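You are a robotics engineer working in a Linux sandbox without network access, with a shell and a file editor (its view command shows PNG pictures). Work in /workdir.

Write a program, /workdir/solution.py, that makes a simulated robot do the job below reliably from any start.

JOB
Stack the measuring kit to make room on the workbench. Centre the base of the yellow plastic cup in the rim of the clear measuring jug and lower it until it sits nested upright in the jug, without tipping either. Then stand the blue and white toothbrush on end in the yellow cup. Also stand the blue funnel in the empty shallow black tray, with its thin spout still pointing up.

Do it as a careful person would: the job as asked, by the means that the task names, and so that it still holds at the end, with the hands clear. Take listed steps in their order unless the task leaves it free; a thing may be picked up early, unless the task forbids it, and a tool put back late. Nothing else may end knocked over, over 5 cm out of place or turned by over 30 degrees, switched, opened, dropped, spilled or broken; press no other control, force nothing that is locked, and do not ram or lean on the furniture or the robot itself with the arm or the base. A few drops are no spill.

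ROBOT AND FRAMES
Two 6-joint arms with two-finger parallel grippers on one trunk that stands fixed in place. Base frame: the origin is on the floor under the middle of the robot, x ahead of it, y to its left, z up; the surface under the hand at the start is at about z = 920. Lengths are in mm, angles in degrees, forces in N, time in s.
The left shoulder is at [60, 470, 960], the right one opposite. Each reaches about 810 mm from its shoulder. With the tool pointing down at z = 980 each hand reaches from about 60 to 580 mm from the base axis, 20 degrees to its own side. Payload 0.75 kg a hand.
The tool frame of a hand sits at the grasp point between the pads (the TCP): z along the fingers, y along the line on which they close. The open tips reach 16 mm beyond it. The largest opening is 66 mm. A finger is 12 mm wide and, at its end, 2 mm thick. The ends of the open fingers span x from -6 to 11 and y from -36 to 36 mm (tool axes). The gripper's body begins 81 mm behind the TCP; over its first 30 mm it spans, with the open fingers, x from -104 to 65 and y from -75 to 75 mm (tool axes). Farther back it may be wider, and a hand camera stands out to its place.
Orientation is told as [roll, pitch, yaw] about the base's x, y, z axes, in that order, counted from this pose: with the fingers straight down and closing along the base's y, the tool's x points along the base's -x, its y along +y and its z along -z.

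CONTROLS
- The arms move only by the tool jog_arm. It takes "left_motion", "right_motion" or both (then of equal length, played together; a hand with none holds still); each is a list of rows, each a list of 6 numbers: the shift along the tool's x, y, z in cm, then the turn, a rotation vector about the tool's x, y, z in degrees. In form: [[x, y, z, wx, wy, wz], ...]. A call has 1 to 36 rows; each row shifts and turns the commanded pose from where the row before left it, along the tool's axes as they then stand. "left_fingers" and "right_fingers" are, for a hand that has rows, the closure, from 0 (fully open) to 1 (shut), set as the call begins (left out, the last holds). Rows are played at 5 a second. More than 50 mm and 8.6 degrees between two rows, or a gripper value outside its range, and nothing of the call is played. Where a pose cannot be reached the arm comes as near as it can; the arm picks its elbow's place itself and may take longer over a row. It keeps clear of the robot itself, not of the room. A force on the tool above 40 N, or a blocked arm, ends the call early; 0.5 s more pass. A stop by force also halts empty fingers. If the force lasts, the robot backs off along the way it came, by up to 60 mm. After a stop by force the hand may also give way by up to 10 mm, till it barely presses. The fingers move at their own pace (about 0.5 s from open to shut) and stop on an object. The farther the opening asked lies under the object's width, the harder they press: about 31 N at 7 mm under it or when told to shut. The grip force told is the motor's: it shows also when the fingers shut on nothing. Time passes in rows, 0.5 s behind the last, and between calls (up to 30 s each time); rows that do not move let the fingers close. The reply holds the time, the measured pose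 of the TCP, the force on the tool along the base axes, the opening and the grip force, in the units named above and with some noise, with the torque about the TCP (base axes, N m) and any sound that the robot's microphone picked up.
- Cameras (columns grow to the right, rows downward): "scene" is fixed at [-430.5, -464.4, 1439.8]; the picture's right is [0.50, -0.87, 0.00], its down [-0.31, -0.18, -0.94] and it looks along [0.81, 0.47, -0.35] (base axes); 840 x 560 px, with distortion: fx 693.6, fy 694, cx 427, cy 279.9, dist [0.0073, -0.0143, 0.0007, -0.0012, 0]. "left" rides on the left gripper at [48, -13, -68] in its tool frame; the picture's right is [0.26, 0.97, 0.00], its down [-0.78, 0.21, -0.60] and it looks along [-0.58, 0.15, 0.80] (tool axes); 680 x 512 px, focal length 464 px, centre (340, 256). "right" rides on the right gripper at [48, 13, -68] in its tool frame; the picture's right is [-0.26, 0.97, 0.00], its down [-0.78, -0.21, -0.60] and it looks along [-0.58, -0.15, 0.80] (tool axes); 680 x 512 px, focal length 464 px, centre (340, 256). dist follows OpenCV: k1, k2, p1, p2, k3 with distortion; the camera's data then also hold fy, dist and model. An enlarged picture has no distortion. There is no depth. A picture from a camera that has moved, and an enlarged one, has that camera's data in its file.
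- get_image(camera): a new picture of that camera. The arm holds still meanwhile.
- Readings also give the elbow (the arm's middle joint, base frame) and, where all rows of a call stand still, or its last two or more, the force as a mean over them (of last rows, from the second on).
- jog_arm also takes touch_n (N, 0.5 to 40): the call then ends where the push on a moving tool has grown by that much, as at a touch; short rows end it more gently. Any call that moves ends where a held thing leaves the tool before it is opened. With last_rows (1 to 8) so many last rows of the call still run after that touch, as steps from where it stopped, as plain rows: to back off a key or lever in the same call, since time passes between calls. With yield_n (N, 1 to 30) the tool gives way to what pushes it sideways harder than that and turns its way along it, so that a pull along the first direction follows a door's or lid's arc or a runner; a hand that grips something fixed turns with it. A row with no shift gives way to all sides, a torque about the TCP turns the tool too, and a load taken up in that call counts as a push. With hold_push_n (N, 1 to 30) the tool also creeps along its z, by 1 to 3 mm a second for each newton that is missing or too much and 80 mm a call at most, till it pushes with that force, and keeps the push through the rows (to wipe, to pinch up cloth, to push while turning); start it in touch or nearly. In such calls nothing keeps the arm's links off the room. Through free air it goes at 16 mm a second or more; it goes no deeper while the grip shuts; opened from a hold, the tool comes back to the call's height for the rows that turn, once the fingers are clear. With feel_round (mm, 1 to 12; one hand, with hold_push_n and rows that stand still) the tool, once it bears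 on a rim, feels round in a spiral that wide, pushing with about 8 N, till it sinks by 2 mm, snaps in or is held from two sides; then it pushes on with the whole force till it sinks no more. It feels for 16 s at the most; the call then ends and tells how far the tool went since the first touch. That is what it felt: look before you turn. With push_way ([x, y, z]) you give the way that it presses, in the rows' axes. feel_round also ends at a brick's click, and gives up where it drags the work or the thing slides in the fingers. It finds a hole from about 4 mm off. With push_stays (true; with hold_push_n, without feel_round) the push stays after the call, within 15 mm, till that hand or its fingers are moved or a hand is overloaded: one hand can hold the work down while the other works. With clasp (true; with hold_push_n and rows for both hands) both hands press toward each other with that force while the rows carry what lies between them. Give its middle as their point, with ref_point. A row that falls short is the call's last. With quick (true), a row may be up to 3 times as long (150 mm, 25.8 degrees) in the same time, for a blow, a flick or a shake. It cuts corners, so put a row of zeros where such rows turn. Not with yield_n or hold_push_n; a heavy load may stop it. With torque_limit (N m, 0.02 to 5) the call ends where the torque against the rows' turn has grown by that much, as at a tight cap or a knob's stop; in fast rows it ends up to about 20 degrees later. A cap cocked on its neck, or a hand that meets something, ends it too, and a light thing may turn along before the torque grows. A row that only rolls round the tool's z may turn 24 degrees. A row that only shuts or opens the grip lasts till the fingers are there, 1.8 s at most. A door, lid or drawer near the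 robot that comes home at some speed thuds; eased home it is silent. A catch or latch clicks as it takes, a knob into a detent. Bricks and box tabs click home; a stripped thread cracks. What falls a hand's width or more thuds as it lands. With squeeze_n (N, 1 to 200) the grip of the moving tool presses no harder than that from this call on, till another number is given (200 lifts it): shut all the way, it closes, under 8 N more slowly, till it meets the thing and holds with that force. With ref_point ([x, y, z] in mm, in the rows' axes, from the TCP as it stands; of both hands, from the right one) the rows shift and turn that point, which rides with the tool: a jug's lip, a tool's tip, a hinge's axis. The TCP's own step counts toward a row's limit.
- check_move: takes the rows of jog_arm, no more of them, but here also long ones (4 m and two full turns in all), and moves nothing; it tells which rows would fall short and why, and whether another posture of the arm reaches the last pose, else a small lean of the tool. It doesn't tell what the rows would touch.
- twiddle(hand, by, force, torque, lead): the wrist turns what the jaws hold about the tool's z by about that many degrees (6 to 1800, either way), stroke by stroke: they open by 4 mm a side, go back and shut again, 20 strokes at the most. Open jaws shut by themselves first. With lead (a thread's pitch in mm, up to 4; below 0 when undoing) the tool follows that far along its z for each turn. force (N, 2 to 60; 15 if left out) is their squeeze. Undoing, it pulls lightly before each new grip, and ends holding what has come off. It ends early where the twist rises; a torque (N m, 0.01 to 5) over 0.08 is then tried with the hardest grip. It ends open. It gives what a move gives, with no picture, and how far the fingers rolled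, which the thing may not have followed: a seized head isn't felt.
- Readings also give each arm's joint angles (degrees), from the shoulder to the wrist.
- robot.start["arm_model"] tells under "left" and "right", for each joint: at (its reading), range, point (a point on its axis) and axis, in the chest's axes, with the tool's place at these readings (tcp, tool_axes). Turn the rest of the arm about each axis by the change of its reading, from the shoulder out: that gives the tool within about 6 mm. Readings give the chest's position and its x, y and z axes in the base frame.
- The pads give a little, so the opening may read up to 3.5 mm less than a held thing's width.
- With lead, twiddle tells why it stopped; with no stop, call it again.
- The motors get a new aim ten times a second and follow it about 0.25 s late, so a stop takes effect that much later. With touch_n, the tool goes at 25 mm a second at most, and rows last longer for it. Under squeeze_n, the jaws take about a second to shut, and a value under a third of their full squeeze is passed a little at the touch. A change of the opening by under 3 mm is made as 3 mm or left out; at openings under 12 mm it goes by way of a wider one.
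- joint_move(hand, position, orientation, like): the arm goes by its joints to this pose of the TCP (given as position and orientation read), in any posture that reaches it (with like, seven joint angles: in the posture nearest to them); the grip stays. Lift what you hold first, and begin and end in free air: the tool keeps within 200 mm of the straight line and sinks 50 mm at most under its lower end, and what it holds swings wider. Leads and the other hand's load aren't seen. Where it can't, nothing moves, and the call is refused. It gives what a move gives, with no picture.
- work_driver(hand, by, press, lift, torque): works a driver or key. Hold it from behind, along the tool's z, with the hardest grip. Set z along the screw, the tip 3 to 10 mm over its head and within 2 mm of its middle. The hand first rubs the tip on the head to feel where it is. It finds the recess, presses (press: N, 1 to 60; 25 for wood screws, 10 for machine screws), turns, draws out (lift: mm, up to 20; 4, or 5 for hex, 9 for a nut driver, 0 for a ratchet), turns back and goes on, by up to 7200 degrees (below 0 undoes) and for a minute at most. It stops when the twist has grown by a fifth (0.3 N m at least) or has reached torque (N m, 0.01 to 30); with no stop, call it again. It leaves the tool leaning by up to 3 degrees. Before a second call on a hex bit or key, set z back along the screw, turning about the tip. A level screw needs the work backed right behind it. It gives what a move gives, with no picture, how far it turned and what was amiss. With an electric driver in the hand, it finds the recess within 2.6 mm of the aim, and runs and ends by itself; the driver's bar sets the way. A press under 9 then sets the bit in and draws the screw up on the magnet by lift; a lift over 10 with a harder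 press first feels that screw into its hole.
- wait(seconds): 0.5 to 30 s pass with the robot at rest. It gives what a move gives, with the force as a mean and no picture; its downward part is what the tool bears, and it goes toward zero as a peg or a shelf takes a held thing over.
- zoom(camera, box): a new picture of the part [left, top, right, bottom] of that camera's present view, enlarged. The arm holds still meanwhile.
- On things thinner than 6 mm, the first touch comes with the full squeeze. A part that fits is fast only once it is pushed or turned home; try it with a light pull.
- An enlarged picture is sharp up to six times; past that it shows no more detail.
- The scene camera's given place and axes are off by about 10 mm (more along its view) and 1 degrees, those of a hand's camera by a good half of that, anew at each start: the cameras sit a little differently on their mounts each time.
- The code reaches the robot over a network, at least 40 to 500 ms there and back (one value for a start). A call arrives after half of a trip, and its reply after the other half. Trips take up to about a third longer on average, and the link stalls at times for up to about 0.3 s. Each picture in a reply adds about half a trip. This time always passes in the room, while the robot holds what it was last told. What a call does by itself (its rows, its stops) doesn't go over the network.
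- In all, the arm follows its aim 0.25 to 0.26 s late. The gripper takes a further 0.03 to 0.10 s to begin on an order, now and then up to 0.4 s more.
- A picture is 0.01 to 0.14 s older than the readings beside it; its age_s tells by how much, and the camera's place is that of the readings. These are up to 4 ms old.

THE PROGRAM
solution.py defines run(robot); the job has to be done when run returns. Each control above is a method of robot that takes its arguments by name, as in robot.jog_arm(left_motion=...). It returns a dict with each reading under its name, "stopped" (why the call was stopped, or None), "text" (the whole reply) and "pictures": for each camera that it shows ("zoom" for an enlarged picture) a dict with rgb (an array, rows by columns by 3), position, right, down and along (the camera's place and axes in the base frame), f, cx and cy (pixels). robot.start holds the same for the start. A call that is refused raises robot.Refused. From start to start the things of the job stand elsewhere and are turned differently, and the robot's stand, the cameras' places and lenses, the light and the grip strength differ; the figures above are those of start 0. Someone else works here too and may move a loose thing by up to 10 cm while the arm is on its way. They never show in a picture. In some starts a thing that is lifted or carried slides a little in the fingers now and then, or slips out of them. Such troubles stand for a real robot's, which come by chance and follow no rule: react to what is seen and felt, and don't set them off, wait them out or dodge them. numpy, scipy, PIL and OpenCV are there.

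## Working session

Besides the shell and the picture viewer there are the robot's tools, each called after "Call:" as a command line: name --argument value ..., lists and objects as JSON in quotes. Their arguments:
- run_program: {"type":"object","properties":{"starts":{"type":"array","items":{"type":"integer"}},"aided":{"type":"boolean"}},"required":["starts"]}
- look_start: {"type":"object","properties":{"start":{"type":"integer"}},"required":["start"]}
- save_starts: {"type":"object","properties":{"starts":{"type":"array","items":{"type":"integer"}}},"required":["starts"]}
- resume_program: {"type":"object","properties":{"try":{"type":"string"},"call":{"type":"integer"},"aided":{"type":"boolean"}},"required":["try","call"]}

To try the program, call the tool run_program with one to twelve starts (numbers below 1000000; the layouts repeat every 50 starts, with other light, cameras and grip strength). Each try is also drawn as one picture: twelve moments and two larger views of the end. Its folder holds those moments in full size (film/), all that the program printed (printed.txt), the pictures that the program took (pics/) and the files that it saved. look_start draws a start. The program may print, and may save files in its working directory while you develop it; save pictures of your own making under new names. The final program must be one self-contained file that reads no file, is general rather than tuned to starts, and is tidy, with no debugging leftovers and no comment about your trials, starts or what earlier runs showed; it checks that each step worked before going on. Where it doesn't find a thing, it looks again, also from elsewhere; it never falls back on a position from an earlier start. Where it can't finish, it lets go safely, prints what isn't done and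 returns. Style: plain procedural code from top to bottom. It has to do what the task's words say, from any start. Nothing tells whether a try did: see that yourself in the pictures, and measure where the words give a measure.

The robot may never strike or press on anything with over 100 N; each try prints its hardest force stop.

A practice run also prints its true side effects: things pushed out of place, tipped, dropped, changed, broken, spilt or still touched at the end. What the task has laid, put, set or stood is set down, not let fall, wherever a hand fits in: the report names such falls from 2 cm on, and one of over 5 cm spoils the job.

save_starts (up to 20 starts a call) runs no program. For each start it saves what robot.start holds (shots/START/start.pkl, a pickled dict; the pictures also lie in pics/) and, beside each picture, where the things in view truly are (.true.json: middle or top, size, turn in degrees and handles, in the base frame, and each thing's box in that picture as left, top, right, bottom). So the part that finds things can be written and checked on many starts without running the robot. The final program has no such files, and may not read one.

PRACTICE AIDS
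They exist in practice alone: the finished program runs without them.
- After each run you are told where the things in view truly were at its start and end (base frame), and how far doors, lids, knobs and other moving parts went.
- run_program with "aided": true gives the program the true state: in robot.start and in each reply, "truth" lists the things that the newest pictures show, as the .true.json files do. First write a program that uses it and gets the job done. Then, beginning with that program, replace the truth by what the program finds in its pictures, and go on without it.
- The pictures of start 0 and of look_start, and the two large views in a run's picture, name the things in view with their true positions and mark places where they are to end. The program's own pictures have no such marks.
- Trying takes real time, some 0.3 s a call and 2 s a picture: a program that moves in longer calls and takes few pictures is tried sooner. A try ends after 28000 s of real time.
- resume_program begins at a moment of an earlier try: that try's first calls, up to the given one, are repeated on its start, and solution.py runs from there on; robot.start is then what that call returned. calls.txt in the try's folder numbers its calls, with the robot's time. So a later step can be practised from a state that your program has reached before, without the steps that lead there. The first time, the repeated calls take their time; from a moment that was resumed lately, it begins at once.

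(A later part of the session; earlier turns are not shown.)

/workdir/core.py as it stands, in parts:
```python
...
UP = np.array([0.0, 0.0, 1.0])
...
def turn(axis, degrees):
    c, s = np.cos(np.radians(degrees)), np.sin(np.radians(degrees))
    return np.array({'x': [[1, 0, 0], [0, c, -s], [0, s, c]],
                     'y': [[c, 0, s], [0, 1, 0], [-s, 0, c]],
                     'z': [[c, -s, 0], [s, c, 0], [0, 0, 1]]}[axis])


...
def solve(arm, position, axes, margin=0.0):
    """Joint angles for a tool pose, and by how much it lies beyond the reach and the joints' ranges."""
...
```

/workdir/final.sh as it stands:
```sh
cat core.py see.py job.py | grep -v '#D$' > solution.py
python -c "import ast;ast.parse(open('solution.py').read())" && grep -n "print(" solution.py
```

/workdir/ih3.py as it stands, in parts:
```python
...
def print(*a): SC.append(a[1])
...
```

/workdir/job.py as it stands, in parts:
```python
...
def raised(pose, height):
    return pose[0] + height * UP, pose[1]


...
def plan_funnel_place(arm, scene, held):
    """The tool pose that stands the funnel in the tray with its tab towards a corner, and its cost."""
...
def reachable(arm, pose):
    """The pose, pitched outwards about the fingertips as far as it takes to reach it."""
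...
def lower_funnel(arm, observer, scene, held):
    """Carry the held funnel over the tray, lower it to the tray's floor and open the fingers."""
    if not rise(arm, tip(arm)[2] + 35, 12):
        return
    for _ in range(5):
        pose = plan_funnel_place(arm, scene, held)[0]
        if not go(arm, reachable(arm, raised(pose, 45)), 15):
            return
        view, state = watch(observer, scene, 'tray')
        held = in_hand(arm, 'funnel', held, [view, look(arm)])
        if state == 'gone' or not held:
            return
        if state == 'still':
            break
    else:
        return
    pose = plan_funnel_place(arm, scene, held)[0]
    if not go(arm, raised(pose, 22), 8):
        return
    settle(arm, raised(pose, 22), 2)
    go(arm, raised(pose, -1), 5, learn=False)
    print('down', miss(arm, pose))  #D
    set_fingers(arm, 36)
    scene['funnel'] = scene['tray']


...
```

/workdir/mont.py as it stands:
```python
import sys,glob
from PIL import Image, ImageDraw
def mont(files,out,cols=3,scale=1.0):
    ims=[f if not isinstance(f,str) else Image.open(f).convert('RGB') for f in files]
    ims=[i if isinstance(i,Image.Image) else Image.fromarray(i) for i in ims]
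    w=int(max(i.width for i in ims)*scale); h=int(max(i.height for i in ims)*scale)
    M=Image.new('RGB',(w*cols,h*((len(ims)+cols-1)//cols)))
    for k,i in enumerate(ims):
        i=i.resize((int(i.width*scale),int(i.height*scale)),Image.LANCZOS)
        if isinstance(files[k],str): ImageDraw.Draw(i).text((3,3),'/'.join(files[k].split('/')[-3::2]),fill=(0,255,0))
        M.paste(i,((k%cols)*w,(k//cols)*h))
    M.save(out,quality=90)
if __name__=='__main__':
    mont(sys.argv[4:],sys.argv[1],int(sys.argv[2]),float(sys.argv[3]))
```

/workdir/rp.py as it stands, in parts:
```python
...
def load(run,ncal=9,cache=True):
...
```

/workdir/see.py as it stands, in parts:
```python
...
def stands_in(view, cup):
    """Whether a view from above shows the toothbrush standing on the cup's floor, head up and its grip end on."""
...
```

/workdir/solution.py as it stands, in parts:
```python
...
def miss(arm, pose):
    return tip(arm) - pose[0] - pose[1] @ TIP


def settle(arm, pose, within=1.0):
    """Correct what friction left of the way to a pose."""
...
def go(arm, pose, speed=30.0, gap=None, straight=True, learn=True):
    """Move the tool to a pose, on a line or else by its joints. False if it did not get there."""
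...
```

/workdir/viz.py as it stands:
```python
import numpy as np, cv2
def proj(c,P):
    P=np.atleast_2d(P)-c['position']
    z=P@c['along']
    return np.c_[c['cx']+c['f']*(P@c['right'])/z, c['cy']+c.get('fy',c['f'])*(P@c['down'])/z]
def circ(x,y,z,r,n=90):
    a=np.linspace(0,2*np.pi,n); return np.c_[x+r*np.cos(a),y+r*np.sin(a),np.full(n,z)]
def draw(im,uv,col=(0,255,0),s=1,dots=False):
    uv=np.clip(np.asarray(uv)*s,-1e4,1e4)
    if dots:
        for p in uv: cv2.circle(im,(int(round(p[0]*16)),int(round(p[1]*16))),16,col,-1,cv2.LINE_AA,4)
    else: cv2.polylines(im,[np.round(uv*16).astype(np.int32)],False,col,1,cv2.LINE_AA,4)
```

```bash
cd /workdir && cat > t.py <<'EOF'
import rp
from rp import *
R=pickle.load(open('stands.pkl','rb'))
P=[]
rp.print=lambda *a:P.append(a)
res=[(r,c,bool(stands_in(vs[0],cup)),round(float(P[-1][2])),b['centre'][2]) for r,c,cup,b,vs in R]
print([x for x in res if x[2]!=(1005<x[4]<1025)], sorted(x[3] for x in res))
arms,V=load('014_start115'); arm=arms['left']
v=[v for v in V['left'] if v['call']==156][0]
print(v['q'],v['tool'], arm['offset'])
for dz in (0,-23,-45): print(solve(arm,v['tool'][0]+dz*UP,v['tool'][1]), solve(arm,v['tool'][0]+dz*UP,v['tool'][1]@turn('y',2.5)),solve(arm,v['tool'][0]+dz*UP,v['tool'][1]@turn('y',-2.5)))
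EOF
python t.py
```

```text
[] [0, 0, 0, 0, 0, 0, 0, 0, 0, 0, 0, 0, 0, 0, 13, 51, 59, 89, 93, 95, 96, 103, 107, 111, 113, 117, 121, 125, 128, 137, 142, 144, 145, 145, 162, 168, 179, 191, 200, 206, 212, 220, 262, 264, 343, 356, 393, 394, 397, 436, 463, 1190]
[-41.7  35.3  35.2   0.4  96.9  -9.4] (array([ 470.8,  104.8, 1075.9]), array([[-0.8,  0.6,  0.2],
       [ 0.5,  0.8, -0.1],
       [-0.2, -0. , -1. ]])) [-0.3  0.3 -0.5  0.5  0.1  2. ]
(array([-41.9,  35.4,  35. ,   0.8,  96.8,  -7.5]), np.float64(0.0)) (array([-41.8,  40.3,  25.6,   0.5, 103.7,  -7.3]), np.float64(0.22988748255829705)) (array([-42.1,  31.8,  41.6,   1.2,  91.2,  -7.6]), np.float64(0.0))
(array([-41.9,  32.8,  44.1,   0.8,  90.3,  -7.5]), np.float64(0.0)) (array([-41.8,  36.1,  38. ,   0.5,  95.5,  -7.4]), np.float64(0.0)) (array([-42.1,  30. ,  49.3,   1.2,  85.4,  -7.7]), np.float64(0.0))
(array([-41.9,  31.5,  50.5,   0.8,  85.1,  -7.6]), np.float64(0.0)) (array([-41.8,  34.2,  45.5,   0.5,  89.8,  -7.5]), np.float64(0.0)) (array([-42.1,  29.1,  55. ,   1.2,  80.5,  -7.8]), np.float64(0.0))
```

```bash
cd /workdir && python - <<'EOF'
s=open('job.py').read()
old='''    pose = plan_funnel_place(arm, scene, held)[0]
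    if not go(arm, raised(pose, 22), 8):
        return
    settle(arm, raised(pose, 22), 2)
    go(arm, raised(pose, -1), 5, learn=False)
    print('down', miss(arm, pose))  #D
'''
new='''    above = reachable(arm, raised(plan_funnel_place(arm, scene, held)[0], 22))
    if not go(arm, above, 8):
        return
    settle(arm, above, 2)
    go(arm, raised(above, -23), 5, learn=False)
    print('down', miss(arm, raised(above, -22)))  #D
'''
assert old in s
open('job.py','w').write(s.replace(old,new))
EOF
sh final.sh; awk 'length>125' solution.py | cut -c1-60; wc -l solution.py; grep -n "#D\|SAB\|truth\|open(" solution.py; grep -c "" solution.py; grep -h "brush cost\|putting the brush" runs/014*/dev.txt | cut -c1-70
```

```text
190:            print(f'{hand} arm refused: {reason}')
195:            print(f'{hand} arm stopped: {reply["stopped"]}')
918:            print(f'looking round for the {name}')
956:    print(f'the {name} is not where it was')
986:    print(f'the {name} is not where it was')
996:    print(f'the fingers do not hold the {name}')
1045:        print(f'putting the {name} back')
1279:        print(('done: ' if worked else 'NOT done: ') + step)
        blue += sum(np.nan_to_num(sample(image, project(view
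        inside, outside = (np.nan_to_num(sample(colour(view,
1279 solution.py
1279
[89] brush cost 11.672096641006991 False
[94] brush cost 2.8331756673060244 False
[124] brush cost 17.9116159591799 False
[116] brush cost 8.427740583094327 False
[143] brush cost 68.74174912267368 4.857469640613066
[164] putting the brush back
[172] brush cost 10.10073583208483 False
[69] brush cost 2.009726385814359 False
[81] brush cost 1.848981366507699 False
[74] brush cost 1.774861206263973 False
[85] brush cost 29.082683329650564 False
[70] brush cost 28.76441235077749 False
[109] brush cost 2.0478496799908186 False
[67] brush cost 1.9676796065493791 False
[68] brush cost 3.376681319885531 False
[84] brush cost 4.76185946285355 False
[108] brush cost 1.9953188118995981 False
```

Call:
run_program --starts '[200,201,203,205,206,208,209,210,212,214,218,219]'

```text
start 200: the program ran to its end; ended at 276 s after 121 calls; force stops 0; side effects: none; picture: runs/015_start200/film.png
truly, at the start (base frame, mm): plastic cup middle [450.0, -270.0, 970.0], turned -90.0 degrees; jug top [411.0, -86.0, 924.0], turned 126.0 degrees; cleaning toothbrush middle [332.0, -357.0, 928.0], turned 171.0 degrees; beaker top [450.0, -270.0, 924.0], turned -90.0 degrees; funnel middle [376.0, 361.0, 982.0], turned 55.0 degrees; hex key middle [350.0, -490.0, 922.0], turned -10.0 degrees; usb stick middle [490.0, -510.0, 924.0], turned -30.0 degrees; wet cube middle [570.0, -480.0, 939.0], turned -70.0 degrees; wet pawn middle [570.0, -400.0, 949.0], turned -90.0 degrees; smudged paper towel middle [374.0, -736.0, 922.0], its own corners [[278.0, -563.0, 923.0], [208.0, -832.0, 896.0], [470.0, -909.0, 923.0], [547.0, -640.0, 923.0]], 100% lying open; drip tray middle [630.0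, -440.0, 929.0], turned -90.0 degrees; washer start key middle [619.0, -275.0, 966.0], slid to -0.0 (shut 0.0, open 2.0); silicone mat middle [418.0, -797.0, 921.0], its own corners [[270.0, -557.0, 921.0], [254.0, -1026.0, 921.0], [566.0, -1037.0, 921.0], [582.0, -568.0, 921.0]], 100% lying open; draining tray middle [404.0, 136.0, 929.0], turned 88.0 degrees; curing box door middle [624.0, 203.0, 1113.0], turned to 0.0 degrees (shut 0.0, open 110.0); wet tower middle [670.0, -480.0, 960.0], turned -30.0 degrees
truly, at the end (base frame, mm): plastic cup middle [397.0, -80.0, 974.0], turned -95.0 degrees; jug top [411.0, -86.0, 924.0], turned 126.0 degrees; cleaning toothbrush middle [416.0, -96.0, 1011.0], turned -32.0 degrees; beaker top [397.0, -80.0, 928.0], turned -95.0 degrees; funnel middle [407.0, 140.0, 986.0], turned 45.0 degrees; hex key middle [350.0, -490.0, 922.0], turned -10.0 degrees; usb stick middle [490.0, -510.0, 924.0], turned -30.0 degrees; wet cube middle [570.0, -480.0, 939.0], turned -70.0 degrees; wet pawn middle [570.0, -400.0, 949.0], turned -90.0 degrees; smudged paper towel middle [374.0, -736.0, 922.0], its own corners [[278.0, -563.0, 923.0], [208.0, -832.0, 896.0], [470.0, -909.0, 923.0], [547.0, -640.0, 923.0]], 100% lying open; curing box door middle [624.0, 203.0, 1113.0], turned to 0.0 degrees (shut 0.0, open 110.0); draining tray middle [404.0, 136.0, 929.0], turned 88.0 degrees; drip tray middle [630.0, -440.0, 929.0], turned -90.0 degrees; washer start key middle [619.0, -275.0, 966.0], slid to -0.0 (shut 0.0, open 2.0)
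truly, parts that move: washer start key slides from 0 (shut) to 2 (open) mm: -0 at the start, -0 to -0 on the way, -0 at the end; curing box door turns from 0 (shut) to 110 (open) degrees: 0 at the start, 0 to 0 on the way, 0 at the end; washer timer dial turns from 0 (shut) to 180 (open) degrees: 0 at the start, 0 to 0 on the way, 0 at the end; curing box timer dial turns from 0 (shut) to 180 (open) degrees: 0 at the start, 0 to 0 on the way, 0 at the end; curing box start key slides from 0 (shut) to 2 (open) mm: -0 at the start, -0 to -0 on the way, -0 at the end; bench scale tare button slides from 0 (shut) to 2 (open) mm: -0 at the start, -0 to -0 on the way, -0 at the end
done: the cup nested in the jug
done: the toothbrush stood in the cup
done: the funnel stood in the tray

start 201: the program ran to its end; ended at 263 s after 126 calls; force stops 0; side effects: none; picture: runs/015_start201/film.png
truly, at the start (base frame, mm): plastic cup middle [406.0, -346.0, 970.0], turned -2.0 degrees; jug top [439.0, -89.0, 924.0], turned -87.0 degrees; cleaning toothbrush middle [309.0, -407.0, 928.0], turned -97.0 degrees; beaker top [406.0, -346.0, 924.0], turned -2.0 degrees; funnel middle [424.0, 325.0, 982.0], turned -25.0 degrees; draining tray top [427.0, 121.0, 922.0], turned -103.0 degrees; hex key middle [350.0, -540.0, 922.0], turned -10.0 degrees; usb stick middle [490.0, -560.0, 924.0], turned -30.0 degrees; wet pawn middle [570.0, -450.0, 949.0], turned -90.0 degrees; wet cube middle [570.0, -530.0, 939.0], turned -70.0 degrees; washer start key middle [619.0, -325.0, 966.0], slid to -0.0 (shut 0.0, open 2.0); smudged paper towel middle [374.0, -786.0, 922.0], its own corners [[278.0, -613.0, 923.0], [208.0, -882.0, 896.0], [470.0, -959.0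, 923.0], [547.0, -690.0, 923.0]], 100% lying open; drip tray middle [630.0, -490.0, 929.0], turned -90.0 degrees; washer timer dial middle [608.0, -255.0, 966.0], turned to 0.0 degrees (shut 0.0, open 180.0); wet tower middle [670.0, -530.0, 960.0], turned -30.0 degrees; measuring jug middle [440.0, -104.0, 992.0], turned -87.0 degrees
truly, at the end (base frame, mm): plastic cup middle [429.0, -87.0, 974.0], turned 4.0 degrees; jug top [439.0, -89.0, 924.0], turned -87.0 degrees; cleaning toothbrush middle [446.0, -78.0, 1014.0], turned 38.0 degrees; beaker top [429.0, -87.0, 928.0], turned 4.0 degrees; funnel middle [430.0, 114.0, 986.0], turned -60.0 degrees; hex key middle [350.0, -540.0, 922.0], turned -10.0 degrees; usb stick middle [490.0, -560.0, 924.0], turned -30.0 degrees; wet pawn middle [570.0, -450.0, 949.0], turned -90.0 degrees; wet cube middle [570.0, -530.0, 939.0], turned -70.0 degrees; washer start key middle [619.0, -325.0, 966.0], slid to -0.0 (shut 0.0, open 2.0); washer timer dial middle [608.0, -255.0, 966.0], turned to 0.0 degrees (shut 0.0, open 180.0); drip tray middle [630.0, -490.0, 929.0], turned -90.0 degrees; measuring jug middle [440.0, -104.0, 992.0], turned -87.0 degrees
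truly, parts that move: washer start key slides from 0 (shut) to 2 (open) mm: -0 at the start, -0 to -0 on the way, -0 at the end; washer timer dial turns from 0 (shut) to 180 (open) degrees: 0 at the start, 0 to 0 on the way, 0 at the end; curing box door turns from 0 (shut) to 110 (open) degrees: 0 at the start, 0 to 0 on the way, 0 at the end; curing box start key slides from 0 (shut) to 2 (open) mm: -0 at the start, -0 to -0 on the way, -0 at the end; curing box timer dial turns from 0 (shut) to 180 (open) degrees: 0 at the start, 0 to 0 on the way, 0 at the end; bench scale tare button slides from 0 (shut) to 2 (open) mm: -0 at the start, -0 to -0 on the way, -0 at the end
done: the cup nested in the jug
done: the toothbrush stood in the cup
done: the funnel stood in the tray

start 203: the program ran to its end; ended at 263 s after 120 calls; force stops 0; side effects: none; picture: runs/015_start203/film.png
truly, at the start (base frame, mm): plastic cup middle [437.0, -271.0, 970.0], turned -119.0 degrees; jug top [357.0, -50.0, 924.0], turned 105.0 degrees; cleaning toothbrush middle [313.0, -267.0, 928.0], turned -120.0 degrees; beaker top [437.0, -271.0, 924.0], turned -119.0 degrees; funnel middle [378.0, 418.0, 982.0], turned -114.0 degrees; draining tray top [335.0, 221.0, 922.0], turned 88.0 degrees; hex key middle [350.0, -440.0, 922.0], turned -10.0 degrees; usb stick middle [490.0, -460.0, 924.0], turned -30.0 degrees; smudged paper towel middle [374.0, -686.0, 922.0], its own corners [[278.0, -513.0, 923.0], [208.0, -782.0, 896.0], [470.0, -859.0, 923.0], [547.0, -590.0, 923.0]], 100% lying open; draining tray middle [335.0, 221.0, 929.0], turned 88.0 degrees; wet cube middle [570.0, -430.0, 939.0], turned -70.0 degrees; wet pawn middle [570.0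, -350.0, 949.0], turned -90.0 degrees; silicone mat middle [418.0, -747.0, 921.0], its own corners [[270.0, -507.0, 921.0], [254.0, -976.0, 921.0], [566.0, -987.0, 921.0], [582.0, -518.0, 921.0]], 100% lying open; curing box door middle [624.0, 253.0, 1113.0], turned to 0.0 degrees (shut 0.0, open 110.0); stained paper towel middle [402.0, -790.0, 923.0], its own corners [[275.0, -643.0, 923.0], [260.0, -923.0, 923.0], [529.0, -937.0, 923.0], [544.0, -657.0, 923.0]], 100% lying open; drip tray middle [630.0, -390.0, 929.0], turned -90.0 degrees
truly, at the end (base frame, mm): plastic cup middle [350.0, -49.0, 974.0], turned -111.0 degrees; jug top [357.0, -50.0, 924.0], turned 105.0 degrees; cleaning toothbrush middle [368.0, -33.0, 1022.0], turned 48.0 degrees; beaker top [350.0, -49.0, 928.0], turned -111.0 degrees; funnel middle [332.0, 214.0, 986.0], turned -135.0 degrees; hex key middle [350.0, -440.0, 922.0], turned -10.0 degrees; usb stick middle [490.0, -460.0, 924.0], turned -30.0 degrees; draining tray middle [335.0, 221.0, 929.0], turned 88.0 degrees; smudged paper towel middle [374.0, -686.0, 922.0], its own corners [[278.0, -513.0, 923.0], [208.0, -782.0, 896.0], [470.0, -859.0, 923.0], [547.0, -590.0, 923.0]], 100% lying open; wet cube middle [570.0, -430.0, 939.0], turned -70.0 degrees; curing box door middle [624.0, 253.0, 1113.0], turned to 0.0 degrees (shut 0.0, open 110.0); wet pawn middle [570.0, -350.0, 949.0], turned -90.0 degrees; silicone mat middle [418.0, -747.0, 921.0], its own corners [[270.0, -507.0, 921.0], [254.0, -976.0, 921.0], [566.0, -987.0, 921.0], [582.0, -518.0, 921.0]], 100% lying open; tongs middle [560.0, 229.0, 935.0], turned -90.0 degrees
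truly, parts that move: curing box door turns from 0 (shut) to 110 (open) degrees: 0 at the start, 0 to 0 on the way, 0 at the end; washer start key slides from 0 (shut) to 2 (open) mm: -0 at the start, -0 to -0 on the way, -0 at the end; washer timer dial turns from 0 (shut) to 180 (open) degrees: 0 at the start, 0 to 0 on the way, 0 at the end; curing box timer dial turns from 0 (shut) to 180 (open) degrees: 0 at the start, 0 to 0 on the way, 0 at the end; curing box start key slides from 0 (shut) to 2 (open) mm: -0 at the start, -0 to -0 on the way, -0 at the end; bench scale tare button slides from 0 (shut) to 2 (open) mm: -0 at the start, -0 to -0 on the way, -0 at the end
done: the cup nested in the jug
done: the toothbrush stood in the cup
done: the funnel stood in the tray

start 205: the program ran to its end; ended at 279 s after 127 calls; force stops 0; side effects: none; picture: runs/015_start205/film.png
truly, at the start (base frame, mm): plastic cup middle [530.0, -247.0, 970.0], turned 13.0 degrees; cleaning toothbrush middle [353.0, -371.0, 928.0], turned 134.0 degrees; beaker top [530.0, -247.0, 924.0], turned 13.0 degrees; funnel middle [475.0, 308.0, 982.0], turned 178.0 degrees; draining tray top [450.0, 120.0, 922.0], turned -90.0 degrees; hex key middle [400.0, -540.0, 922.0], turned -10.0 degrees; usb stick middle [540.0, -560.0, 924.0], turned -30.0 degrees; wet pawn middle [620.0, -450.0, 949.0], turned -90.0 degrees; wet cube middle [620.0, -530.0, 939.0], turned -70.0 degrees; smudged paper towel middle [424.0, -786.0, 922.0], its own corners [[328.0, -613.0, 923.0], [258.0, -882.0, 896.0], [520.0, -959.0, 923.0], [597.0, -690.0, 923.0]], 100% lying open; washer start key middle [669.0, -325.0, 966.0], slid to -0.0 (shut 0.0, open 2.0);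 draining tray middle [450.0, 120.0, 929.0], turned -90.0 degrees; drip tray middle [680.0, -490.0, 929.0], turned -90.0 degrees
truly, at the end (base frame, mm): plastic cup middle [391.0, -59.0, 974.0], turned 20.0 degrees; jug top [398.0, -65.0, 924.0], turned -16.0 degrees; cleaning toothbrush middle [400.0, -36.0, 1022.0], turned 74.0 degrees; funnel middle [446.0, 122.0, 986.0], turned 138.0 degrees; draining tray top [450.0, 120.0, 922.0], turned -90.0 degrees; hex key middle [400.0, -540.0, 922.0], turned -10.0 degrees; usb stick middle [540.0, -560.0, 924.0], turned -30.0 degrees; wet pawn middle [620.0, -450.0, 949.0], turned -90.0 degrees; wet cube middle [620.0, -530.0, 939.0], turned -70.0 degrees
truly, parts that move: washer start key slides from 0 (shut) to 2 (open) mm: -0 at the start, -0 to -0 on the way, -0 at the end; curing box door turns from 0 (shut) to 110 (open) degrees: 0 at the start, 0 to 0 on the way, 0 at the end; washer timer dial turns from 0 (shut) to 180 (open) degrees: 0 at the start, 0 to 0 on the way, 0 at the end; curing box timer dial turns from 0 (shut) to 180 (open) degrees: 0 at the start, 0 to 0 on the way, 0 at the end; curing box start key slides from 0 (shut) to 2 (open) mm: -0 at the start, -0 to -0 on the way, -0 at the end; bench scale tare button slides from 0 (shut) to 2 (open) mm: -0 at the start, -0 to -0 on the way, -0 at the end
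done: the cup nested in the jug
done: the toothbrush stood in the cup
done: the funnel stood in the tray

start 206: the program ran to its end; ended at 331 s after 155 calls; force stops 0; side effects: none; picture: runs/015_start206/film.png
truly, at the start (base frame, mm): plastic cup middle [359.0, -297.0, 970.0], turned 60.0 degrees; jug top [350.0, -80.0, 924.0], turned 14.0 degrees; cleaning toothbrush middle [412.0, -394.0, 928.0], turned -172.0 degrees; beaker top [359.0, -297.0, 924.0], turned 60.0 degrees; funnel middle [441.0, 362.0, 982.0], turned 77.0 degrees; draining tray top [371.0, 138.0, 922.0], turned -138.0 degrees; hex key middle [350.0, -490.0, 922.0], turned -10.0 degrees; usb stick middle [490.0, -510.0, 924.0], turned -30.0 degrees; wet cube middle [570.0, -480.0, 939.0], turned -70.0 degrees; wet pawn middle [570.0, -400.0, 949.0], turned -90.0 degrees; smudged paper towel middle [374.0, -736.0, 922.0], its own corners [[278.0, -563.0, 923.0], [208.0, -832.0, 896.0], [470.0, -909.0, 923.0], [547.0, -640.0, 923.0]], 100% lying open; drip tray middle [630.0, -440.0, 929.0], turned -90.0 degrees; draining tray middle [371.0, 138.0, 929.0], turned -138.0 degrees; silicone mat middle [418.0, -797.0, 921.0], its own corners [[270.0, -557.0, 921.0], [254.0, -1026.0, 921.0], [566.0, -1037.0, 921.0], [582.0, -568.0, 921.0]], 100% lying open; washer start key middle [619.0, -275.0, 966.0], slid to -0.0 (shut 0.0, open 2.0); curing box door middle [624.0, 203.0, 1113.0], turned to 0.0 degrees (shut 0.0, open 110.0)
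truly, at the end (base frame, mm): plastic cup middle [342.0, -80.0, 974.0], turned 67.0 degrees; jug top [350.0, -80.0, 924.0], turned 15.0 degrees; cleaning toothbrush middle [350.0, -56.0, 1022.0], turned 68.0 degrees; beaker top [342.0, -80.0, 928.0], turned 67.0 degrees; funnel middle [372.0, 143.0, 986.0], turned 88.0 degrees; hex key middle [350.0, -490.0, 922.0], turned -10.0 degrees; usb stick middle [490.0, -510.0, 924.0], turned -30.0 degrees; wet pawn middle [570.0, -400.0, 949.0], turned -90.0 degrees; wet cube middle [570.0, -480.0, 939.0], turned -70.0 degrees; smudged paper towel middle [374.0, -736.0, 922.0], its own corners [[278.0, -563.0, 923.0], [208.0, -832.0, 896.0], [470.0, -909.0, 923.0], [547.0, -640.0, 923.0]], 100% lying open; curing box door middle [624.0, 203.0, 1113.0], turned to 0.0 degrees (shut 0.0, open 110.0); draining tray middle [371.0, 138.0, 929.0], turned -138.0 degrees; measuring jug middle [364.0, -76.0, 992.0], turned 15.0 degrees; washer start key middle [619.0, -275.0, 966.0], slid to -0.0 (shut 0.0, open 2.0); drip tray middle [630.0, -440.0, 929.0], turned -90.0 degrees
truly, parts that move: washer start key slides from 0 (shut) to 2 (open) mm: -0 at the start, -0 to -0 on the way, -0 at the end; curing box door turns from 0 (shut) to 110 (open) degrees: 0 at the start, 0 to 0 on the way, 0 at the end; washer timer dial turns from 0 (shut) to 180 (open) degrees: 0 at the start, 0 to 0 on the way, 0 at the end; curing box timer dial turns from 0 (shut) to 180 (open) degrees: 0 at the start, 0 to 0 on the way, 0 at the end; curing box start key slides from 0 (shut) to 2 (open) mm: -0 at the start, -0 to -0 on the way, -0 at the end; bench scale tare button slides from 0 (shut) to 2 (open) mm: -0 at the start, -0 to -0 on the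 way, -0 at the end
right arm stopped: stopped in row 11 (right hand): the held thing left the tool; the commanded pose is now the measured one
done: the cup nested in the jug
done: the toothbrush stood in the cup
done: the funnel stood in the tray

start 208: the program ran to its end; ended at 349 s after 166 calls; force stops 0; side effects: none; picture: runs/015_start208/film.png
truly, at the start (base frame, mm): plastic cup middle [492.0, -274.0, 970.0], turned -72.0 degrees; cleaning toothbrush middle [342.0, -338.0, 928.0], turned 114.0 degrees; beaker top [492.0, -274.0, 924.0], turned -72.0 degrees; funnel middle [421.0, 475.0, 982.0], turned 172.0 degrees; draining tray top [362.0, 217.0, 922.0], turned -30.0 degrees; hex key middle [350.0, -490.0, 922.0], turned -10.0 degrees; usb stick middle [490.0, -510.0, 924.0], turned -30.0 degrees; wet cube middle [570.0, -480.0, 939.0], turned -70.0 degrees; draining tray middle [362.0, 217.0, 929.0], turned -30.0 degrees; wet pawn middle [570.0, -400.0, 949.0], turned -90.0 degrees; smudged paper towel middle [374.0, -736.0, 922.0], its own corners [[278.0, -563.0, 923.0], [208.0, -832.0, 896.0], [470.0, -909.0, 923.0], [547.0, -640.0, 923.0]], 100% lying open; drip tray middle [630.0, -440.0, 929.0], turned -90.0 degrees; silicone mat middle [418.0, -797.0, 921.0], its own corners [[270.0, -557.0, 921.0], [254.0, -1026.0, 921.0], [566.0, -1037.0, 921.0], [582.0, -568.0, 921.0]], 100% lying open; washer start key middle [619.0, -275.0, 966.0], slid to -0.0 (shut 0.0, open 2.0); curing box door middle [624.0, 203.0, 1113.0], turned to 0.0 degrees (shut 0.0, open 110.0); wet tower middle [670.0, -480.0, 960.0], turned -30.0 degrees
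truly, at the end (base frame, mm): plastic cup middle [348.0, -27.0, 974.0], turned -60.0 degrees; jug top [361.0, -30.0, 924.0], turned 156.0 degrees; cleaning toothbrush middle [356.0, -4.0, 1021.0], turned 81.0 degrees; beaker top [348.0, -27.0, 928.0], turned -60.0 degrees; funnel middle [361.0, 225.0, 986.0], turned 113.0 degrees; draining tray top [362.0, 217.0, 922.0], turned -30.0 degrees; hex key middle [350.0, -490.0, 922.0], turned -10.0 degrees; usb stick middle [490.0, -510.0, 924.0], turned -30.0 degrees; draining tray middle [362.0, 217.0, 929.0], turned -30.0 degrees; wet pawn middle [570.0, -400.0, 949.0], turned -90.0 degrees; wet cube middle [570.0, -480.0, 939.0], turned -70.0 degrees; smudged paper towel middle [374.0, -736.0, 922.0], its own corners [[278.0, -563.0, 923.0], [208.0, -832.0, 896.0], [470.0, -909.0, 923.0], [547.0, -640.0, 923.0]], 100% lying open; curing box door middle [624.0, 203.0, 1113.0], turned to 0.0 degrees (shut 0.0, open 110.0); washer start key middle [619.0, -275.0, 966.0], slid to -0.0 (shut 0.0, open 2.0); drip tray middle [630.0, -440.0, 929.0], turned -90.0 degrees
truly, parts that move: washer start key slides from 0 (shut) to 2 (open) mm: -0 at the start, -0 to -0 on the way, -0 at the end; curing box door turns from 0 (shut) to 110 (open) degrees: 0 at the start, 0 to 0 on the way, 0 at the end; washer timer dial turns from 0 (shut) to 180 (open) degrees: 0 at the start, 0 to 0 on the way, 0 at the end; curing box timer dial turns from 0 (shut) to 180 (open) degrees: 0 at the start, 0 to 0 on the way, 0 at the end; curing box start key slides from 0 (shut) to 2 (open) mm: -0 at the start, -0 to -0 on the way, -0 at the end; bench scale tare button slides from 0 (shut) to 2 (open) mm: -0 at the start, -0 to -0 on the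 way, -0 at the end
the brush is not where it was
putting the brush back
done: the cup nested in the jug
done: the toothbrush stood in the cup
done: the funnel stood in the tray

start 209: the program ran to its end; ended at 355 s after 172 calls; force stops 0; side effects: none; picture: runs/015_start209/film.png
truly, at the start (base frame, mm): plastic cup middle [448.0, -340.0, 970.0], turned 172.0 degrees; jug top [409.0, -45.0, 924.0], turned 128.0 degrees; cleaning toothbrush middle [307.0, -276.0, 928.0], turned -40.0 degrees; beaker top [448.0, -340.0, 924.0], turned 172.0 degrees; funnel middle [416.0, 542.0, 982.0], turned 94.0 degrees; draining tray top [410.0, 181.0, 922.0], turned 99.0 degrees; hex key middle [350.0, -440.0, 922.0], turned -10.0 degrees; usb stick middle [490.0, -460.0, 924.0], turned -30.0 degrees; smudged paper towel middle [374.0, -686.0, 922.0], its own corners [[278.0, -513.0, 923.0], [208.0, -782.0, 896.0], [470.0, -859.0, 923.0], [547.0, -590.0, 923.0]], 100% lying open; wet cube middle [570.0, -430.0, 939.0], turned -70.0 degrees; wet pawn middle [570.0, -350.0, 949.0], turned -90.0 degrees; silicone mat middle [418.0, -747.0, 921.0], its own corners [[270.0, -507.0, 921.0], [254.0, -976.0, 921.0], [566.0, -987.0, 921.0], [582.0, -518.0, 921.0]], 100% lying open; draining tray middle [410.0, 181.0, 929.0], turned 99.0 degrees; curing box door middle [624.0, 253.0, 1113.0], turned to 0.0 degrees (shut 0.0, open 110.0); stained paper towel middle [402.0, -790.0, 923.0], its own corners [[275.0, -643.0, 923.0], [260.0, -923.0, 923.0], [529.0, -937.0, 923.0], [544.0, -657.0, 923.0]], 100% lying open; drip tray middle [630.0, -390.0, 929.0], turned -90.0 degrees
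truly, at the end (base frame, mm): plastic cup middle [398.0, -40.0, 974.0], turned -175.0 degrees; jug top [409.0, -45.0, 924.0], turned 128.0 degrees; cleaning toothbrush middle [418.0, -26.0, 1022.0], turned 34.0 degrees; beaker top [398.0, -40.0, 928.0], turned -175.0 degrees; funnel middle [414.0, 186.0, 986.0], turned 61.0 degrees; draining tray top [410.0, 181.0, 922.0], turned 99.0 degrees; hex key middle [350.0, -440.0, 922.0], turned -10.0 degrees; usb stick middle [490.0, -460.0, 924.0], turned -30.0 degrees; smudged paper towel middle [374.0, -686.0, 922.0], its own corners [[278.0, -513.0, 923.0], [208.0, -782.0, 896.0], [470.0, -859.0, 923.0], [547.0, -590.0, 923.0]], 100% lying open; curing box door middle [624.0, 253.0, 1113.0], turned to 0.0 degrees (shut 0.0, open 110.0); wet cube middle [570.0, -430.0, 939.0], turned -70.0 degrees; wet pawn middle [570.0, -350.0, 949.0], turned -90.0 degrees; draining tray middle [410.0, 181.0, 929.0], turned 99.0 degrees; silicone mat middle [418.0, -747.0, 921.0], its own corners [[270.0, -507.0, 921.0], [254.0, -976.0, 921.0], [566.0, -987.0, 921.0], [582.0, -518.0, 921.0]], 100% lying open; tongs middle [560.0, 229.0, 935.0], turned -90.0 degrees; curing box timer dial middle [608.0, 245.0, 966.0], turned to 0.0 degrees (shut 0.0, open 180.0)
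truly, parts that move: curing box door turns from 0 (shut) to 110 (open) degrees: 0 at the start, 0 to 0 on the way, 0 at the end; curing box timer dial turns from 0 (shut) to 180 (open) degrees: 0 at the start, 0 to 0 on the way, 0 at the end; washer start key slides from 0 (shut) to 2 (open) mm: -0 at the start, -0 to -0 on the way, -0 at the end; washer timer dial turns from 0 (shut) to 180 (open) degrees: 0 at the start, 0 to 0 on the way, 0 at the end; curing box start key slides from 0 (shut) to 2 (open) mm: -0 at the start, -0 to -0 on the way, -0 at the end; bench scale tare button slides from 0 (shut) to 2 (open) mm: -0 at the start, -0 to -0 on the way, -0 at the end
the cup is not where it was
right arm stopped: stopped in row 18 (right hand): the held thing left the tool; the commanded pose is now the measured one
done: the cup nested in the jug
done: the toothbrush stood in the cup
done: the funnel stood in the tray

start 210: the program ran to its end; ended at 308 s after 140 calls; force stops 0; side effects: none; picture: runs/015_start210/film.png
truly, at the start (base frame, mm): plastic cup middle [450.0, -270.0, 970.0], turned -90.0 degrees; jug top [389.0, -109.0, 924.0], turned -90.0 degrees; cleaning toothbrush middle [383.0, -394.0, 928.0], turned -139.0 degrees; beaker top [450.0, -270.0, 924.0], turned -90.0 degrees; funnel middle [480.0, 487.0, 982.0], turned 142.0 degrees; draining tray top [367.0, 113.0, 922.0], turned 79.0 degrees; hex key middle [350.0, -490.0, 922.0], turned -10.0 degrees; usb stick middle [490.0, -510.0, 924.0], turned -30.0 degrees; wet cube middle [570.0, -480.0, 939.0], turned -70.0 degrees; wet pawn middle [570.0, -400.0, 949.0], turned -90.0 degrees; smudged paper towel middle [374.0, -736.0, 922.0], its own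 corners [[278.0, -563.0, 923.0], [208.0, -832.0, 896.0], [470.0, -909.0, 923.0], [547.0, -640.0, 923.0]], 100% lying open; measuring jug middle [389.0, -124.0, 992.0], turned -90.0 degrees; drip tray middle [630.0, -440.0, 929.0], turned -90.0 degrees; washer start key middle [619.0, -275.0, 966.0], slid to -0.0 (shut 0.0, open 2.0); silicone mat middle [418.0, -797.0, 921.0], its own corners [[270.0, -557.0, 921.0], [254.0, -1026.0, 921.0], [566.0, -1037.0, 921.0], [582.0, -568.0, 921.0]], 100% lying open; curing box door middle [624.0, 203.0, 1113.0], turned to 0.0 degrees (shut 0.0, open 110.0)
truly, at the end (base frame, mm): plastic cup middle [379.0, -110.0, 974.0], turned -92.0 degrees; jug top [382.0, -109.0, 924.0], turned -91.0 degrees; cleaning toothbrush middle [401.0, -99.0, 1022.0], turned 31.0 degrees; beaker top [379.0, -110.0, 928.0], turned -92.0 degrees; funnel middle [364.0, 118.0, 986.0], turned 118.0 degrees; hex key middle [350.0, -490.0, 922.0], turned -10.0 degrees; usb stick middle [490.0, -510.0, 924.0], turned -30.0 degrees; wet cube middle [570.0, -480.0, 939.0], turned -70.0 degrees; wet pawn middle [570.0, -400.0, 949.0], turned -90.0 degrees; measuring jug middle [381.0, -123.0, 992.0], turned -91.0 degrees; smudged paper towel middle [374.0, -736.0, 922.0], its own corners [[278.0, -563.0, 923.0], [208.0, -832.0, 896.0], [470.0, -909.0, 923.0], [547.0, -640.0, 923.0]], 100% lying open; curing box door middle [624.0, 203.0, 1113.0], turned to 0.0 degrees (shut 0.0, open 110.0)
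truly, parts that move: washer start key slides from 0 (shut) to 2 (open) mm: -0 at the start, -0 to -0 on the way, -0 at the end; curing box door turns from 0 (shut) to 110 (open) degrees: 0 at the start, 0 to 0 on the way, 0 at the end; washer timer dial turns from 0 (shut) to 180 (open) degrees: 0 at the start, 0 to 0 on the way, 0 at the end; curing box timer dial turns from 0 (shut) to 180 (open) degrees: 0 at the start, 0 to 0 on the way, 0 at the end; curing box start key slides from 0 (shut) to 2 (open) mm: -0 at the start, -0 to -0 on the way, -0 at the end; bench scale tare button slides from 0 (shut) to 2 (open) mm: -0 at the start, -0 to -0 on the way, -0 at the end
the brush is not where it was
done: the cup nested in the jug
done: the toothbrush stood in the cup
done: the funnel stood in the tray

start 212: the program ran to its end; ended at 291 s after 138 calls; force stops 0; side effects: none; picture: runs/015_start212/film.png
truly, at the start (base frame, mm): plastic cup middle [341.0, -299.0, 970.0], turned -144.0 degrees; cleaning toothbrush middle [402.0, -393.0, 928.0], turned 173.0 degrees; beaker top [341.0, -299.0, 924.0], turned -144.0 degrees; funnel middle [382.0, 388.0, 982.0], turned -146.0 degrees; draining tray top [419.0, 156.0, 922.0], turned 70.0 degrees; hex key middle [350.0, -490.0, 922.0], turned -10.0 degrees; usb stick middle [490.0, -510.0, 924.0], turned -30.0 degrees; wet cube middle [570.0, -480.0, 939.0], turned -70.0 degrees; wet pawn middle [570.0, -400.0, 949.0], turned -90.0 degrees; smudged paper towel middle [374.0, -736.0, 922.0], its own corners [[278.0, -563.0, 923.0], [208.0, -832.0, 896.0], [470.0, -909.0, 923.0], [547.0, -640.0, 923.0]], 100% lying open; drip tray middle [630.0, -440.0, 929.0], turned -90.0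 degrees; draining tray middle [419.0, 156.0, 929.0], turned 70.0 degrees; silicone mat middle [418.0, -797.0, 921.0], its own corners [[270.0, -557.0, 921.0], [254.0, -1026.0, 921.0], [566.0, -1037.0, 921.0], [582.0, -568.0, 921.0]], 100% lying open; washer start key middle [619.0, -275.0, 966.0], slid to -0.0 (shut 0.0, open 2.0); curing box door middle [624.0, 203.0, 1113.0], turned to 0.0 degrees (shut 0.0, open 110.0); wet tower middle [670.0, -480.0, 960.0], turned -30.0 degrees
truly, at the end (base frame, mm): plastic cup middle [392.0, -89.0, 974.0], turned -135.0 degrees; jug top [399.0, -94.0, 924.0], turned 57.0 degrees; cleaning toothbrush middle [402.0, -67.0, 1021.0], turned 65.0 degrees; beaker top [392.0, -89.0, 928.0], turned -135.0 degrees; funnel middle [413.0, 152.0, 986.0], turned -148.0 degrees; draining tray top [419.0, 156.0, 922.0], turned 70.0 degrees; hex key middle [350.0, -490.0, 922.0], turned -10.0 degrees; usb stick middle [490.0, -510.0, 924.0], turned -30.0 degrees; wet cube middle [570.0, -480.0, 939.0], turned -70.0 degrees; wet pawn middle [570.0, -400.0, 949.0], turned -90.0 degrees; curing box door middle [624.0, 203.0, 1113.0], turned to 0.0 degrees (shut 0.0, open 110.0); smudged paper towel middle [374.0, -736.0, 922.0], its own corners [[278.0, -563.0, 923.0], [208.0, -832.0, 896.0], [470.0, -909.0, 923.0], [547.0, -640.0, 923.0]], 100% lying open; draining tray middle [419.0, 156.0, 929.0], turned 70.0 degrees; measuring jug middle [407.0, -82.0, 992.0], turned 57.0 degrees; drip tray middle [630.0, -440.0, 929.0], turned -90.0 degrees; washer start key middle [619.0, -275.0, 966.0], slid to -0.0 (shut 0.0, open 2.0)
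truly, parts that move: washer start key slides from 0 (shut) to 2 (open) mm: -0 at the start, -0 to -0 on the way, -0 at the end; curing box door turns from 0 (shut) to 110 (open) degrees: 0 at the start, 0 to 0 on the way, 0 at the end; washer timer dial turns from 0 (shut) to 180 (open) degrees: 0 at the start, 0 to 0 on the way, 0 at the end; curing box timer dial turns from 0 (shut) to 180 (open) degrees: 0 at the start, 0 to 0 on the way, 0 at the end; curing box start key slides from 0 (shut) to 2 (open) mm: -0 at the start, -0 to -0 on the way, -0 at the end; bench scale tare button slides from 0 (shut) to 2 (open) mm: -0 at the start, -0 to -0 on the way, -0 at the end
the cup is not where it was
done: the cup nested in the jug
done: the toothbrush stood in the cup
done: the funnel stood in the tray

start 214: the program ran to its end; ended at 323 s after 151 calls; force stops 0; side effects: none; picture: runs/015_start214/film.png
truly, at the start (base frame, mm): plastic cup middle [484.0, -288.0, 970.0], turned -115.0 degrees; cleaning toothbrush middle [328.0, -365.0, 928.0], turned -163.0 degrees; beaker top [484.0, -288.0, 924.0], turned -115.0 degrees; funnel middle [513.0, 431.0, 982.0], turned 24.0 degrees; draining tray top [369.0, 161.0, 922.0], turned -58.0 degrees; hex key middle [350.0, -490.0, 922.0], turned -10.0 degrees; usb stick middle [490.0, -510.0, 924.0], turned -30.0 degrees; wet cube middle [570.0, -480.0, 939.0], turned -70.0 degrees; wet pawn middle [570.0, -400.0, 949.0], turned -90.0 degrees; smudged paper towel middle [374.0, -736.0, 922.0], its own corners [[278.0, -563.0, 923.0], [208.0, -832.0, 896.0], [470.0, -909.0, 923.0], [547.0, -640.0, 923.0]], 100% lying open; draining tray middle [369.0, 161.0, 929.0], turned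 -58.0 degrees; drip tray middle [630.0, -440.0, 929.0], turned -90.0 degrees; silicone mat middle [418.0, -797.0, 921.0], its own corners [[270.0, -557.0, 921.0], [254.0, -1026.0, 921.0], [566.0, -1037.0, 921.0], [582.0, -568.0, 921.0]], 100% lying open; curing box door middle [624.0, 203.0, 1113.0], turned to 0.0 degrees (shut 0.0, open 110.0); wet tower middle [670.0, -480.0, 960.0], turned -30.0 degrees; measuring jug middle [400.0, -84.0, 992.0], turned -118.0 degrees
truly, at the end (base frame, mm): plastic cup middle [398.0, -67.0, 974.0], turned -114.0 degrees; jug top [407.0, -71.0, 924.0], turned -117.0 degrees; cleaning toothbrush middle [409.0, -45.0, 1022.0], turned 60.0 degrees; beaker top [398.0, -67.0, 928.0], turned -114.0 degrees; funnel middle [377.0, 159.0, 986.0], turned -16.0 degrees; hex key middle [350.0, -490.0, 922.0], turned -10.0 degrees; usb stick middle [490.0, -510.0, 924.0], turned -30.0 degrees; wet cube middle [570.0, -480.0, 939.0], turned -70.0 degrees; wet pawn middle [570.0, -400.0, 949.0], turned -90.0 degrees; draining tray middle [369.0, 161.0, 929.0], turned -58.0 degrees; smudged paper towel middle [374.0, -736.0, 922.0], its own corners [[278.0, -563.0, 923.0], [208.0, -832.0, 896.0], [470.0, -909.0, 923.0], [547.0, -640.0, 923.0]], 100% lying open; curing box door middle [624.0, 203.0, 1113.0], turned to 0.0 degrees (shut 0.0, open 110.0); washer start key middle [619.0, -275.0, 966.0], slid to -0.0 (shut 0.0, open 2.0); drip tray middle [630.0, -440.0, 929.0], turned -90.0 degrees
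truly, parts that move: curing box door turns from 0 (shut) to 110 (open) degrees: 0 at the start, 0 to 0 on the way, 0 at the end; washer start key slides from 0 (shut) to 2 (open) mm: -0 at the start, -0 to -0 on the way, -0 at the end; washer timer dial turns from 0 (shut) to 180 (open) degrees: 0 at the start, 0 to 0 on the way, 0 at the end; curing box timer dial turns from 0 (shut) to 180 (open) degrees: 0 at the start, 0 to 0 on the way, 0 at the end; curing box start key slides from 0 (shut) to 2 (open) mm: -0 at the start, -0 to -0 on the way, -0 at the end; bench scale tare button slides from 0 (shut) to 2 (open) mm: -0 at the start, -0 to -0 on the way, -0 at the end
right arm stopped: stopped in row 9 (right hand): the held thing left the tool; the commanded pose is now the measured one
done: the cup nested in the jug
done: the toothbrush stood in the cup
done: the funnel stood in the tray

start 218: the program ran to its end; ended at 259 s after 123 calls; force stops 0; side effects: none; picture: runs/015_start218/film.png
truly, at the start (base frame, mm): plastic cup middle [323.0, -284.0, 970.0], turned 176.0 degrees; cleaning toothbrush middle [340.0, -397.0, 928.0], turned -156.0 degrees; beaker top [323.0, -284.0, 924.0], turned 176.0 degrees; funnel middle [401.0, 387.0, 982.0], turned 47.0 degrees; draining tray top [349.0, 156.0, 922.0], turned -80.0 degrees; hex key middle [350.0, -490.0, 922.0], turned -10.0 degrees; usb stick middle [490.0, -510.0, 924.0], turned -30.0 degrees; wet cube middle [570.0, -480.0, 939.0], turned -70.0 degrees; wet pawn middle [570.0, -400.0, 949.0], turned -90.0 degrees; smudged paper towel middle [374.0, -736.0, 922.0], its own corners [[278.0, -563.0, 923.0], [208.0, -832.0, 896.0], [470.0, -909.0, 923.0],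 [547.0, -640.0, 923.0]], 100% lying open; draining tray middle [349.0, 156.0, 929.0], turned -80.0 degrees; drip tray middle [630.0, -440.0, 929.0], turned -90.0 degrees; silicone mat middle [418.0, -797.0, 921.0], its own corners [[270.0, -557.0, 921.0], [254.0, -1026.0, 921.0], [566.0, -1037.0, 921.0], [582.0, -568.0, 921.0]], 100% lying open; washer start key middle [619.0, -275.0, 966.0], slid to -0.0 (shut 0.0, open 2.0); curing box door middle [624.0, 203.0, 1113.0], turned to 0.0 degrees (shut 0.0, open 110.0); wet tower middle [670.0, -480.0, 960.0], turned -30.0 degrees
truly, at the end (base frame, mm): plastic cup middle [436.0, -76.0, 974.0], turned 166.0 degrees; cleaning toothbrush middle [457.0, -65.0, 1022.0], turned 34.0 degrees; funnel middle [353.0, 159.0, 986.0], turned 56.0 degrees; hex key middle [350.0, -490.0, 922.0], turned -10.0 degrees; usb stick middle [490.0, -510.0, 924.0], turned -30.0 degrees; wet cube middle [570.0, -480.0, 939.0], turned -70.0 degrees; wet pawn middle [570.0, -400.0, 949.0], turned -90.0 degrees; draining tray middle [349.0, 156.0, 929.0], turned -80.0 degrees; smudged paper towel middle [374.0, -736.0, 922.0], its own corners [[278.0, -563.0, 923.0], [208.0, -832.0, 896.0], [470.0, -909.0, 923.0], [547.0, -640.0, 923.0]], 100% lying open; curing box door middle [624.0, 203.0, 1113.0], turned to 0.0 degrees (shut 0.0, open 110.0); washer start key middle [619.0, -275.0, 966.0], slid to -0.0 (shut 0.0, open 2.0); drip tray middle [630.0, -440.0, 929.0], turned -90.0 degrees
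truly, parts that move: washer start key slides from 0 (shut) to 2 (open) mm: -0 at the start, -0 to -0 on the way, -0 at the end; curing box door turns from 0 (shut) to 110 (open) degrees: 0 at the start, 0 to 0 on the way, 0 at the end; washer timer dial turns from 0 (shut) to 180 (open) degrees: 0 at the start, 0 to 0 on the way, 0 at the end; curing box timer dial turns from 0 (shut) to 180 (open) degrees: 0 at the start, 0 to 0 on the way, 0 at the end; curing box start key slides from 0 (shut) to 2 (open) mm: -0 at the start, -0 to -0 on the way, -0 at the end
done: the cup nested in the jug
done: the toothbrush stood in the cup
done: the funnel stood in the tray

start 219: the program ran to its end; ended at 293 s after 143 calls; force stops 0; side effects: none; picture: runs/015_start219/film.png
truly, at the start (base frame, mm): plastic cup middle [487.0, -283.0, 970.0], turned -16.0 degrees; jug top [387.0, -44.0, 924.0], turned 166.0 degrees; cleaning toothbrush middle [396.0, -389.0, 928.0], turned 171.0 degrees; beaker top [487.0, -283.0, 924.0], turned -16.0 degrees; funnel middle [545.0, 448.0, 982.0], turned -150.0 degrees; hex key middle [400.0, -490.0, 922.0], turned -10.0 degrees; usb stick middle [540.0, -510.0, 924.0], turned -30.0 degrees; draining tray middle [401.0, 230.0, 929.0], turned 41.0 degrees; smudged paper towel middle [424.0, -736.0, 922.0], its own corners [[328.0, -563.0, 923.0], [258.0, -832.0, 896.0], [520.0, -909.0, 923.0], [597.0, -640.0, 923.0]], 100% lying open; wet cube middle [620.0, -480.0, 939.0], turned -70.0 degrees; wet pawn middle [620.0, -400.0, 949.0], turned -90.0 degrees; silicone mat middle [468.0, -797.0, 921.0], its own corners [[320.0, -557.0, 921.0], [304.0, -1026.0, 921.0], [616.0, -1037.0, 921.0], [632.0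, -568.0, 921.0]], 100% lying open; drip tray middle [680.0, -440.0, 929.0], turned -90.0 degrees
truly, at the end (base frame, mm): plastic cup middle [385.0, -40.0, 974.0], turned -10.0 degrees; cleaning toothbrush middle [395.0, -17.0, 1022.0], turned 73.0 degrees; beaker top [385.0, -40.0, 928.0], turned -10.0 degrees; funnel middle [397.0, 227.0, 986.0], turned 174.0 degrees; hex key middle [400.0, -490.0, 922.0], turned -10.0 degrees; draining tray middle [401.0, 230.0, 929.0], turned 41.0 degrees; usb stick middle [540.0, -510.0, 924.0], turned -30.0 degrees; wet pawn middle [620.0, -400.0, 949.0], turned -90.0 degrees; wet cube middle [620.0, -480.0, 939.0], turned -70.0 degrees; smudged paper towel middle [424.0, -736.0, 922.0], its own corners [[328.0, -563.0, 923.0], [258.0, -832.0, 896.0], [520.0, -909.0, 923.0], [597.0, -640.0, 923.0]], 100% lying open
truly, parts that move: washer timer dial turns from 0 (shut) to 180 (open) degrees: 0 at the start, 0 to 0 on the way, 0 at the end; washer start key slides from 0 (shut) to 2 (open) mm: -0 at the start, -0 to -0 on the way, -0 at the end; curing box door turns from 0 (shut) to 110 (open) degrees: 0 at the start, 0 to 0 on the way, 0 at the end; curing box timer dial turns from 0 (shut) to 180 (open) degrees: 0 at the start, 0 to 0 on the way, 0 at the end; curing box start key slides from 0 (shut) to 2 (open) mm: -0 at the start, -0 to -0 on the way, -0 at the end; bench scale tare button slides from 0 (shut) to 2 (open) mm: -0 at the start, -0 to -0 on the way, -0 at the end
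the funnel is not where it was
done: the cup nested in the jug
done: the toothbrush stood in the cup
done: the funnel stood in the tray
```

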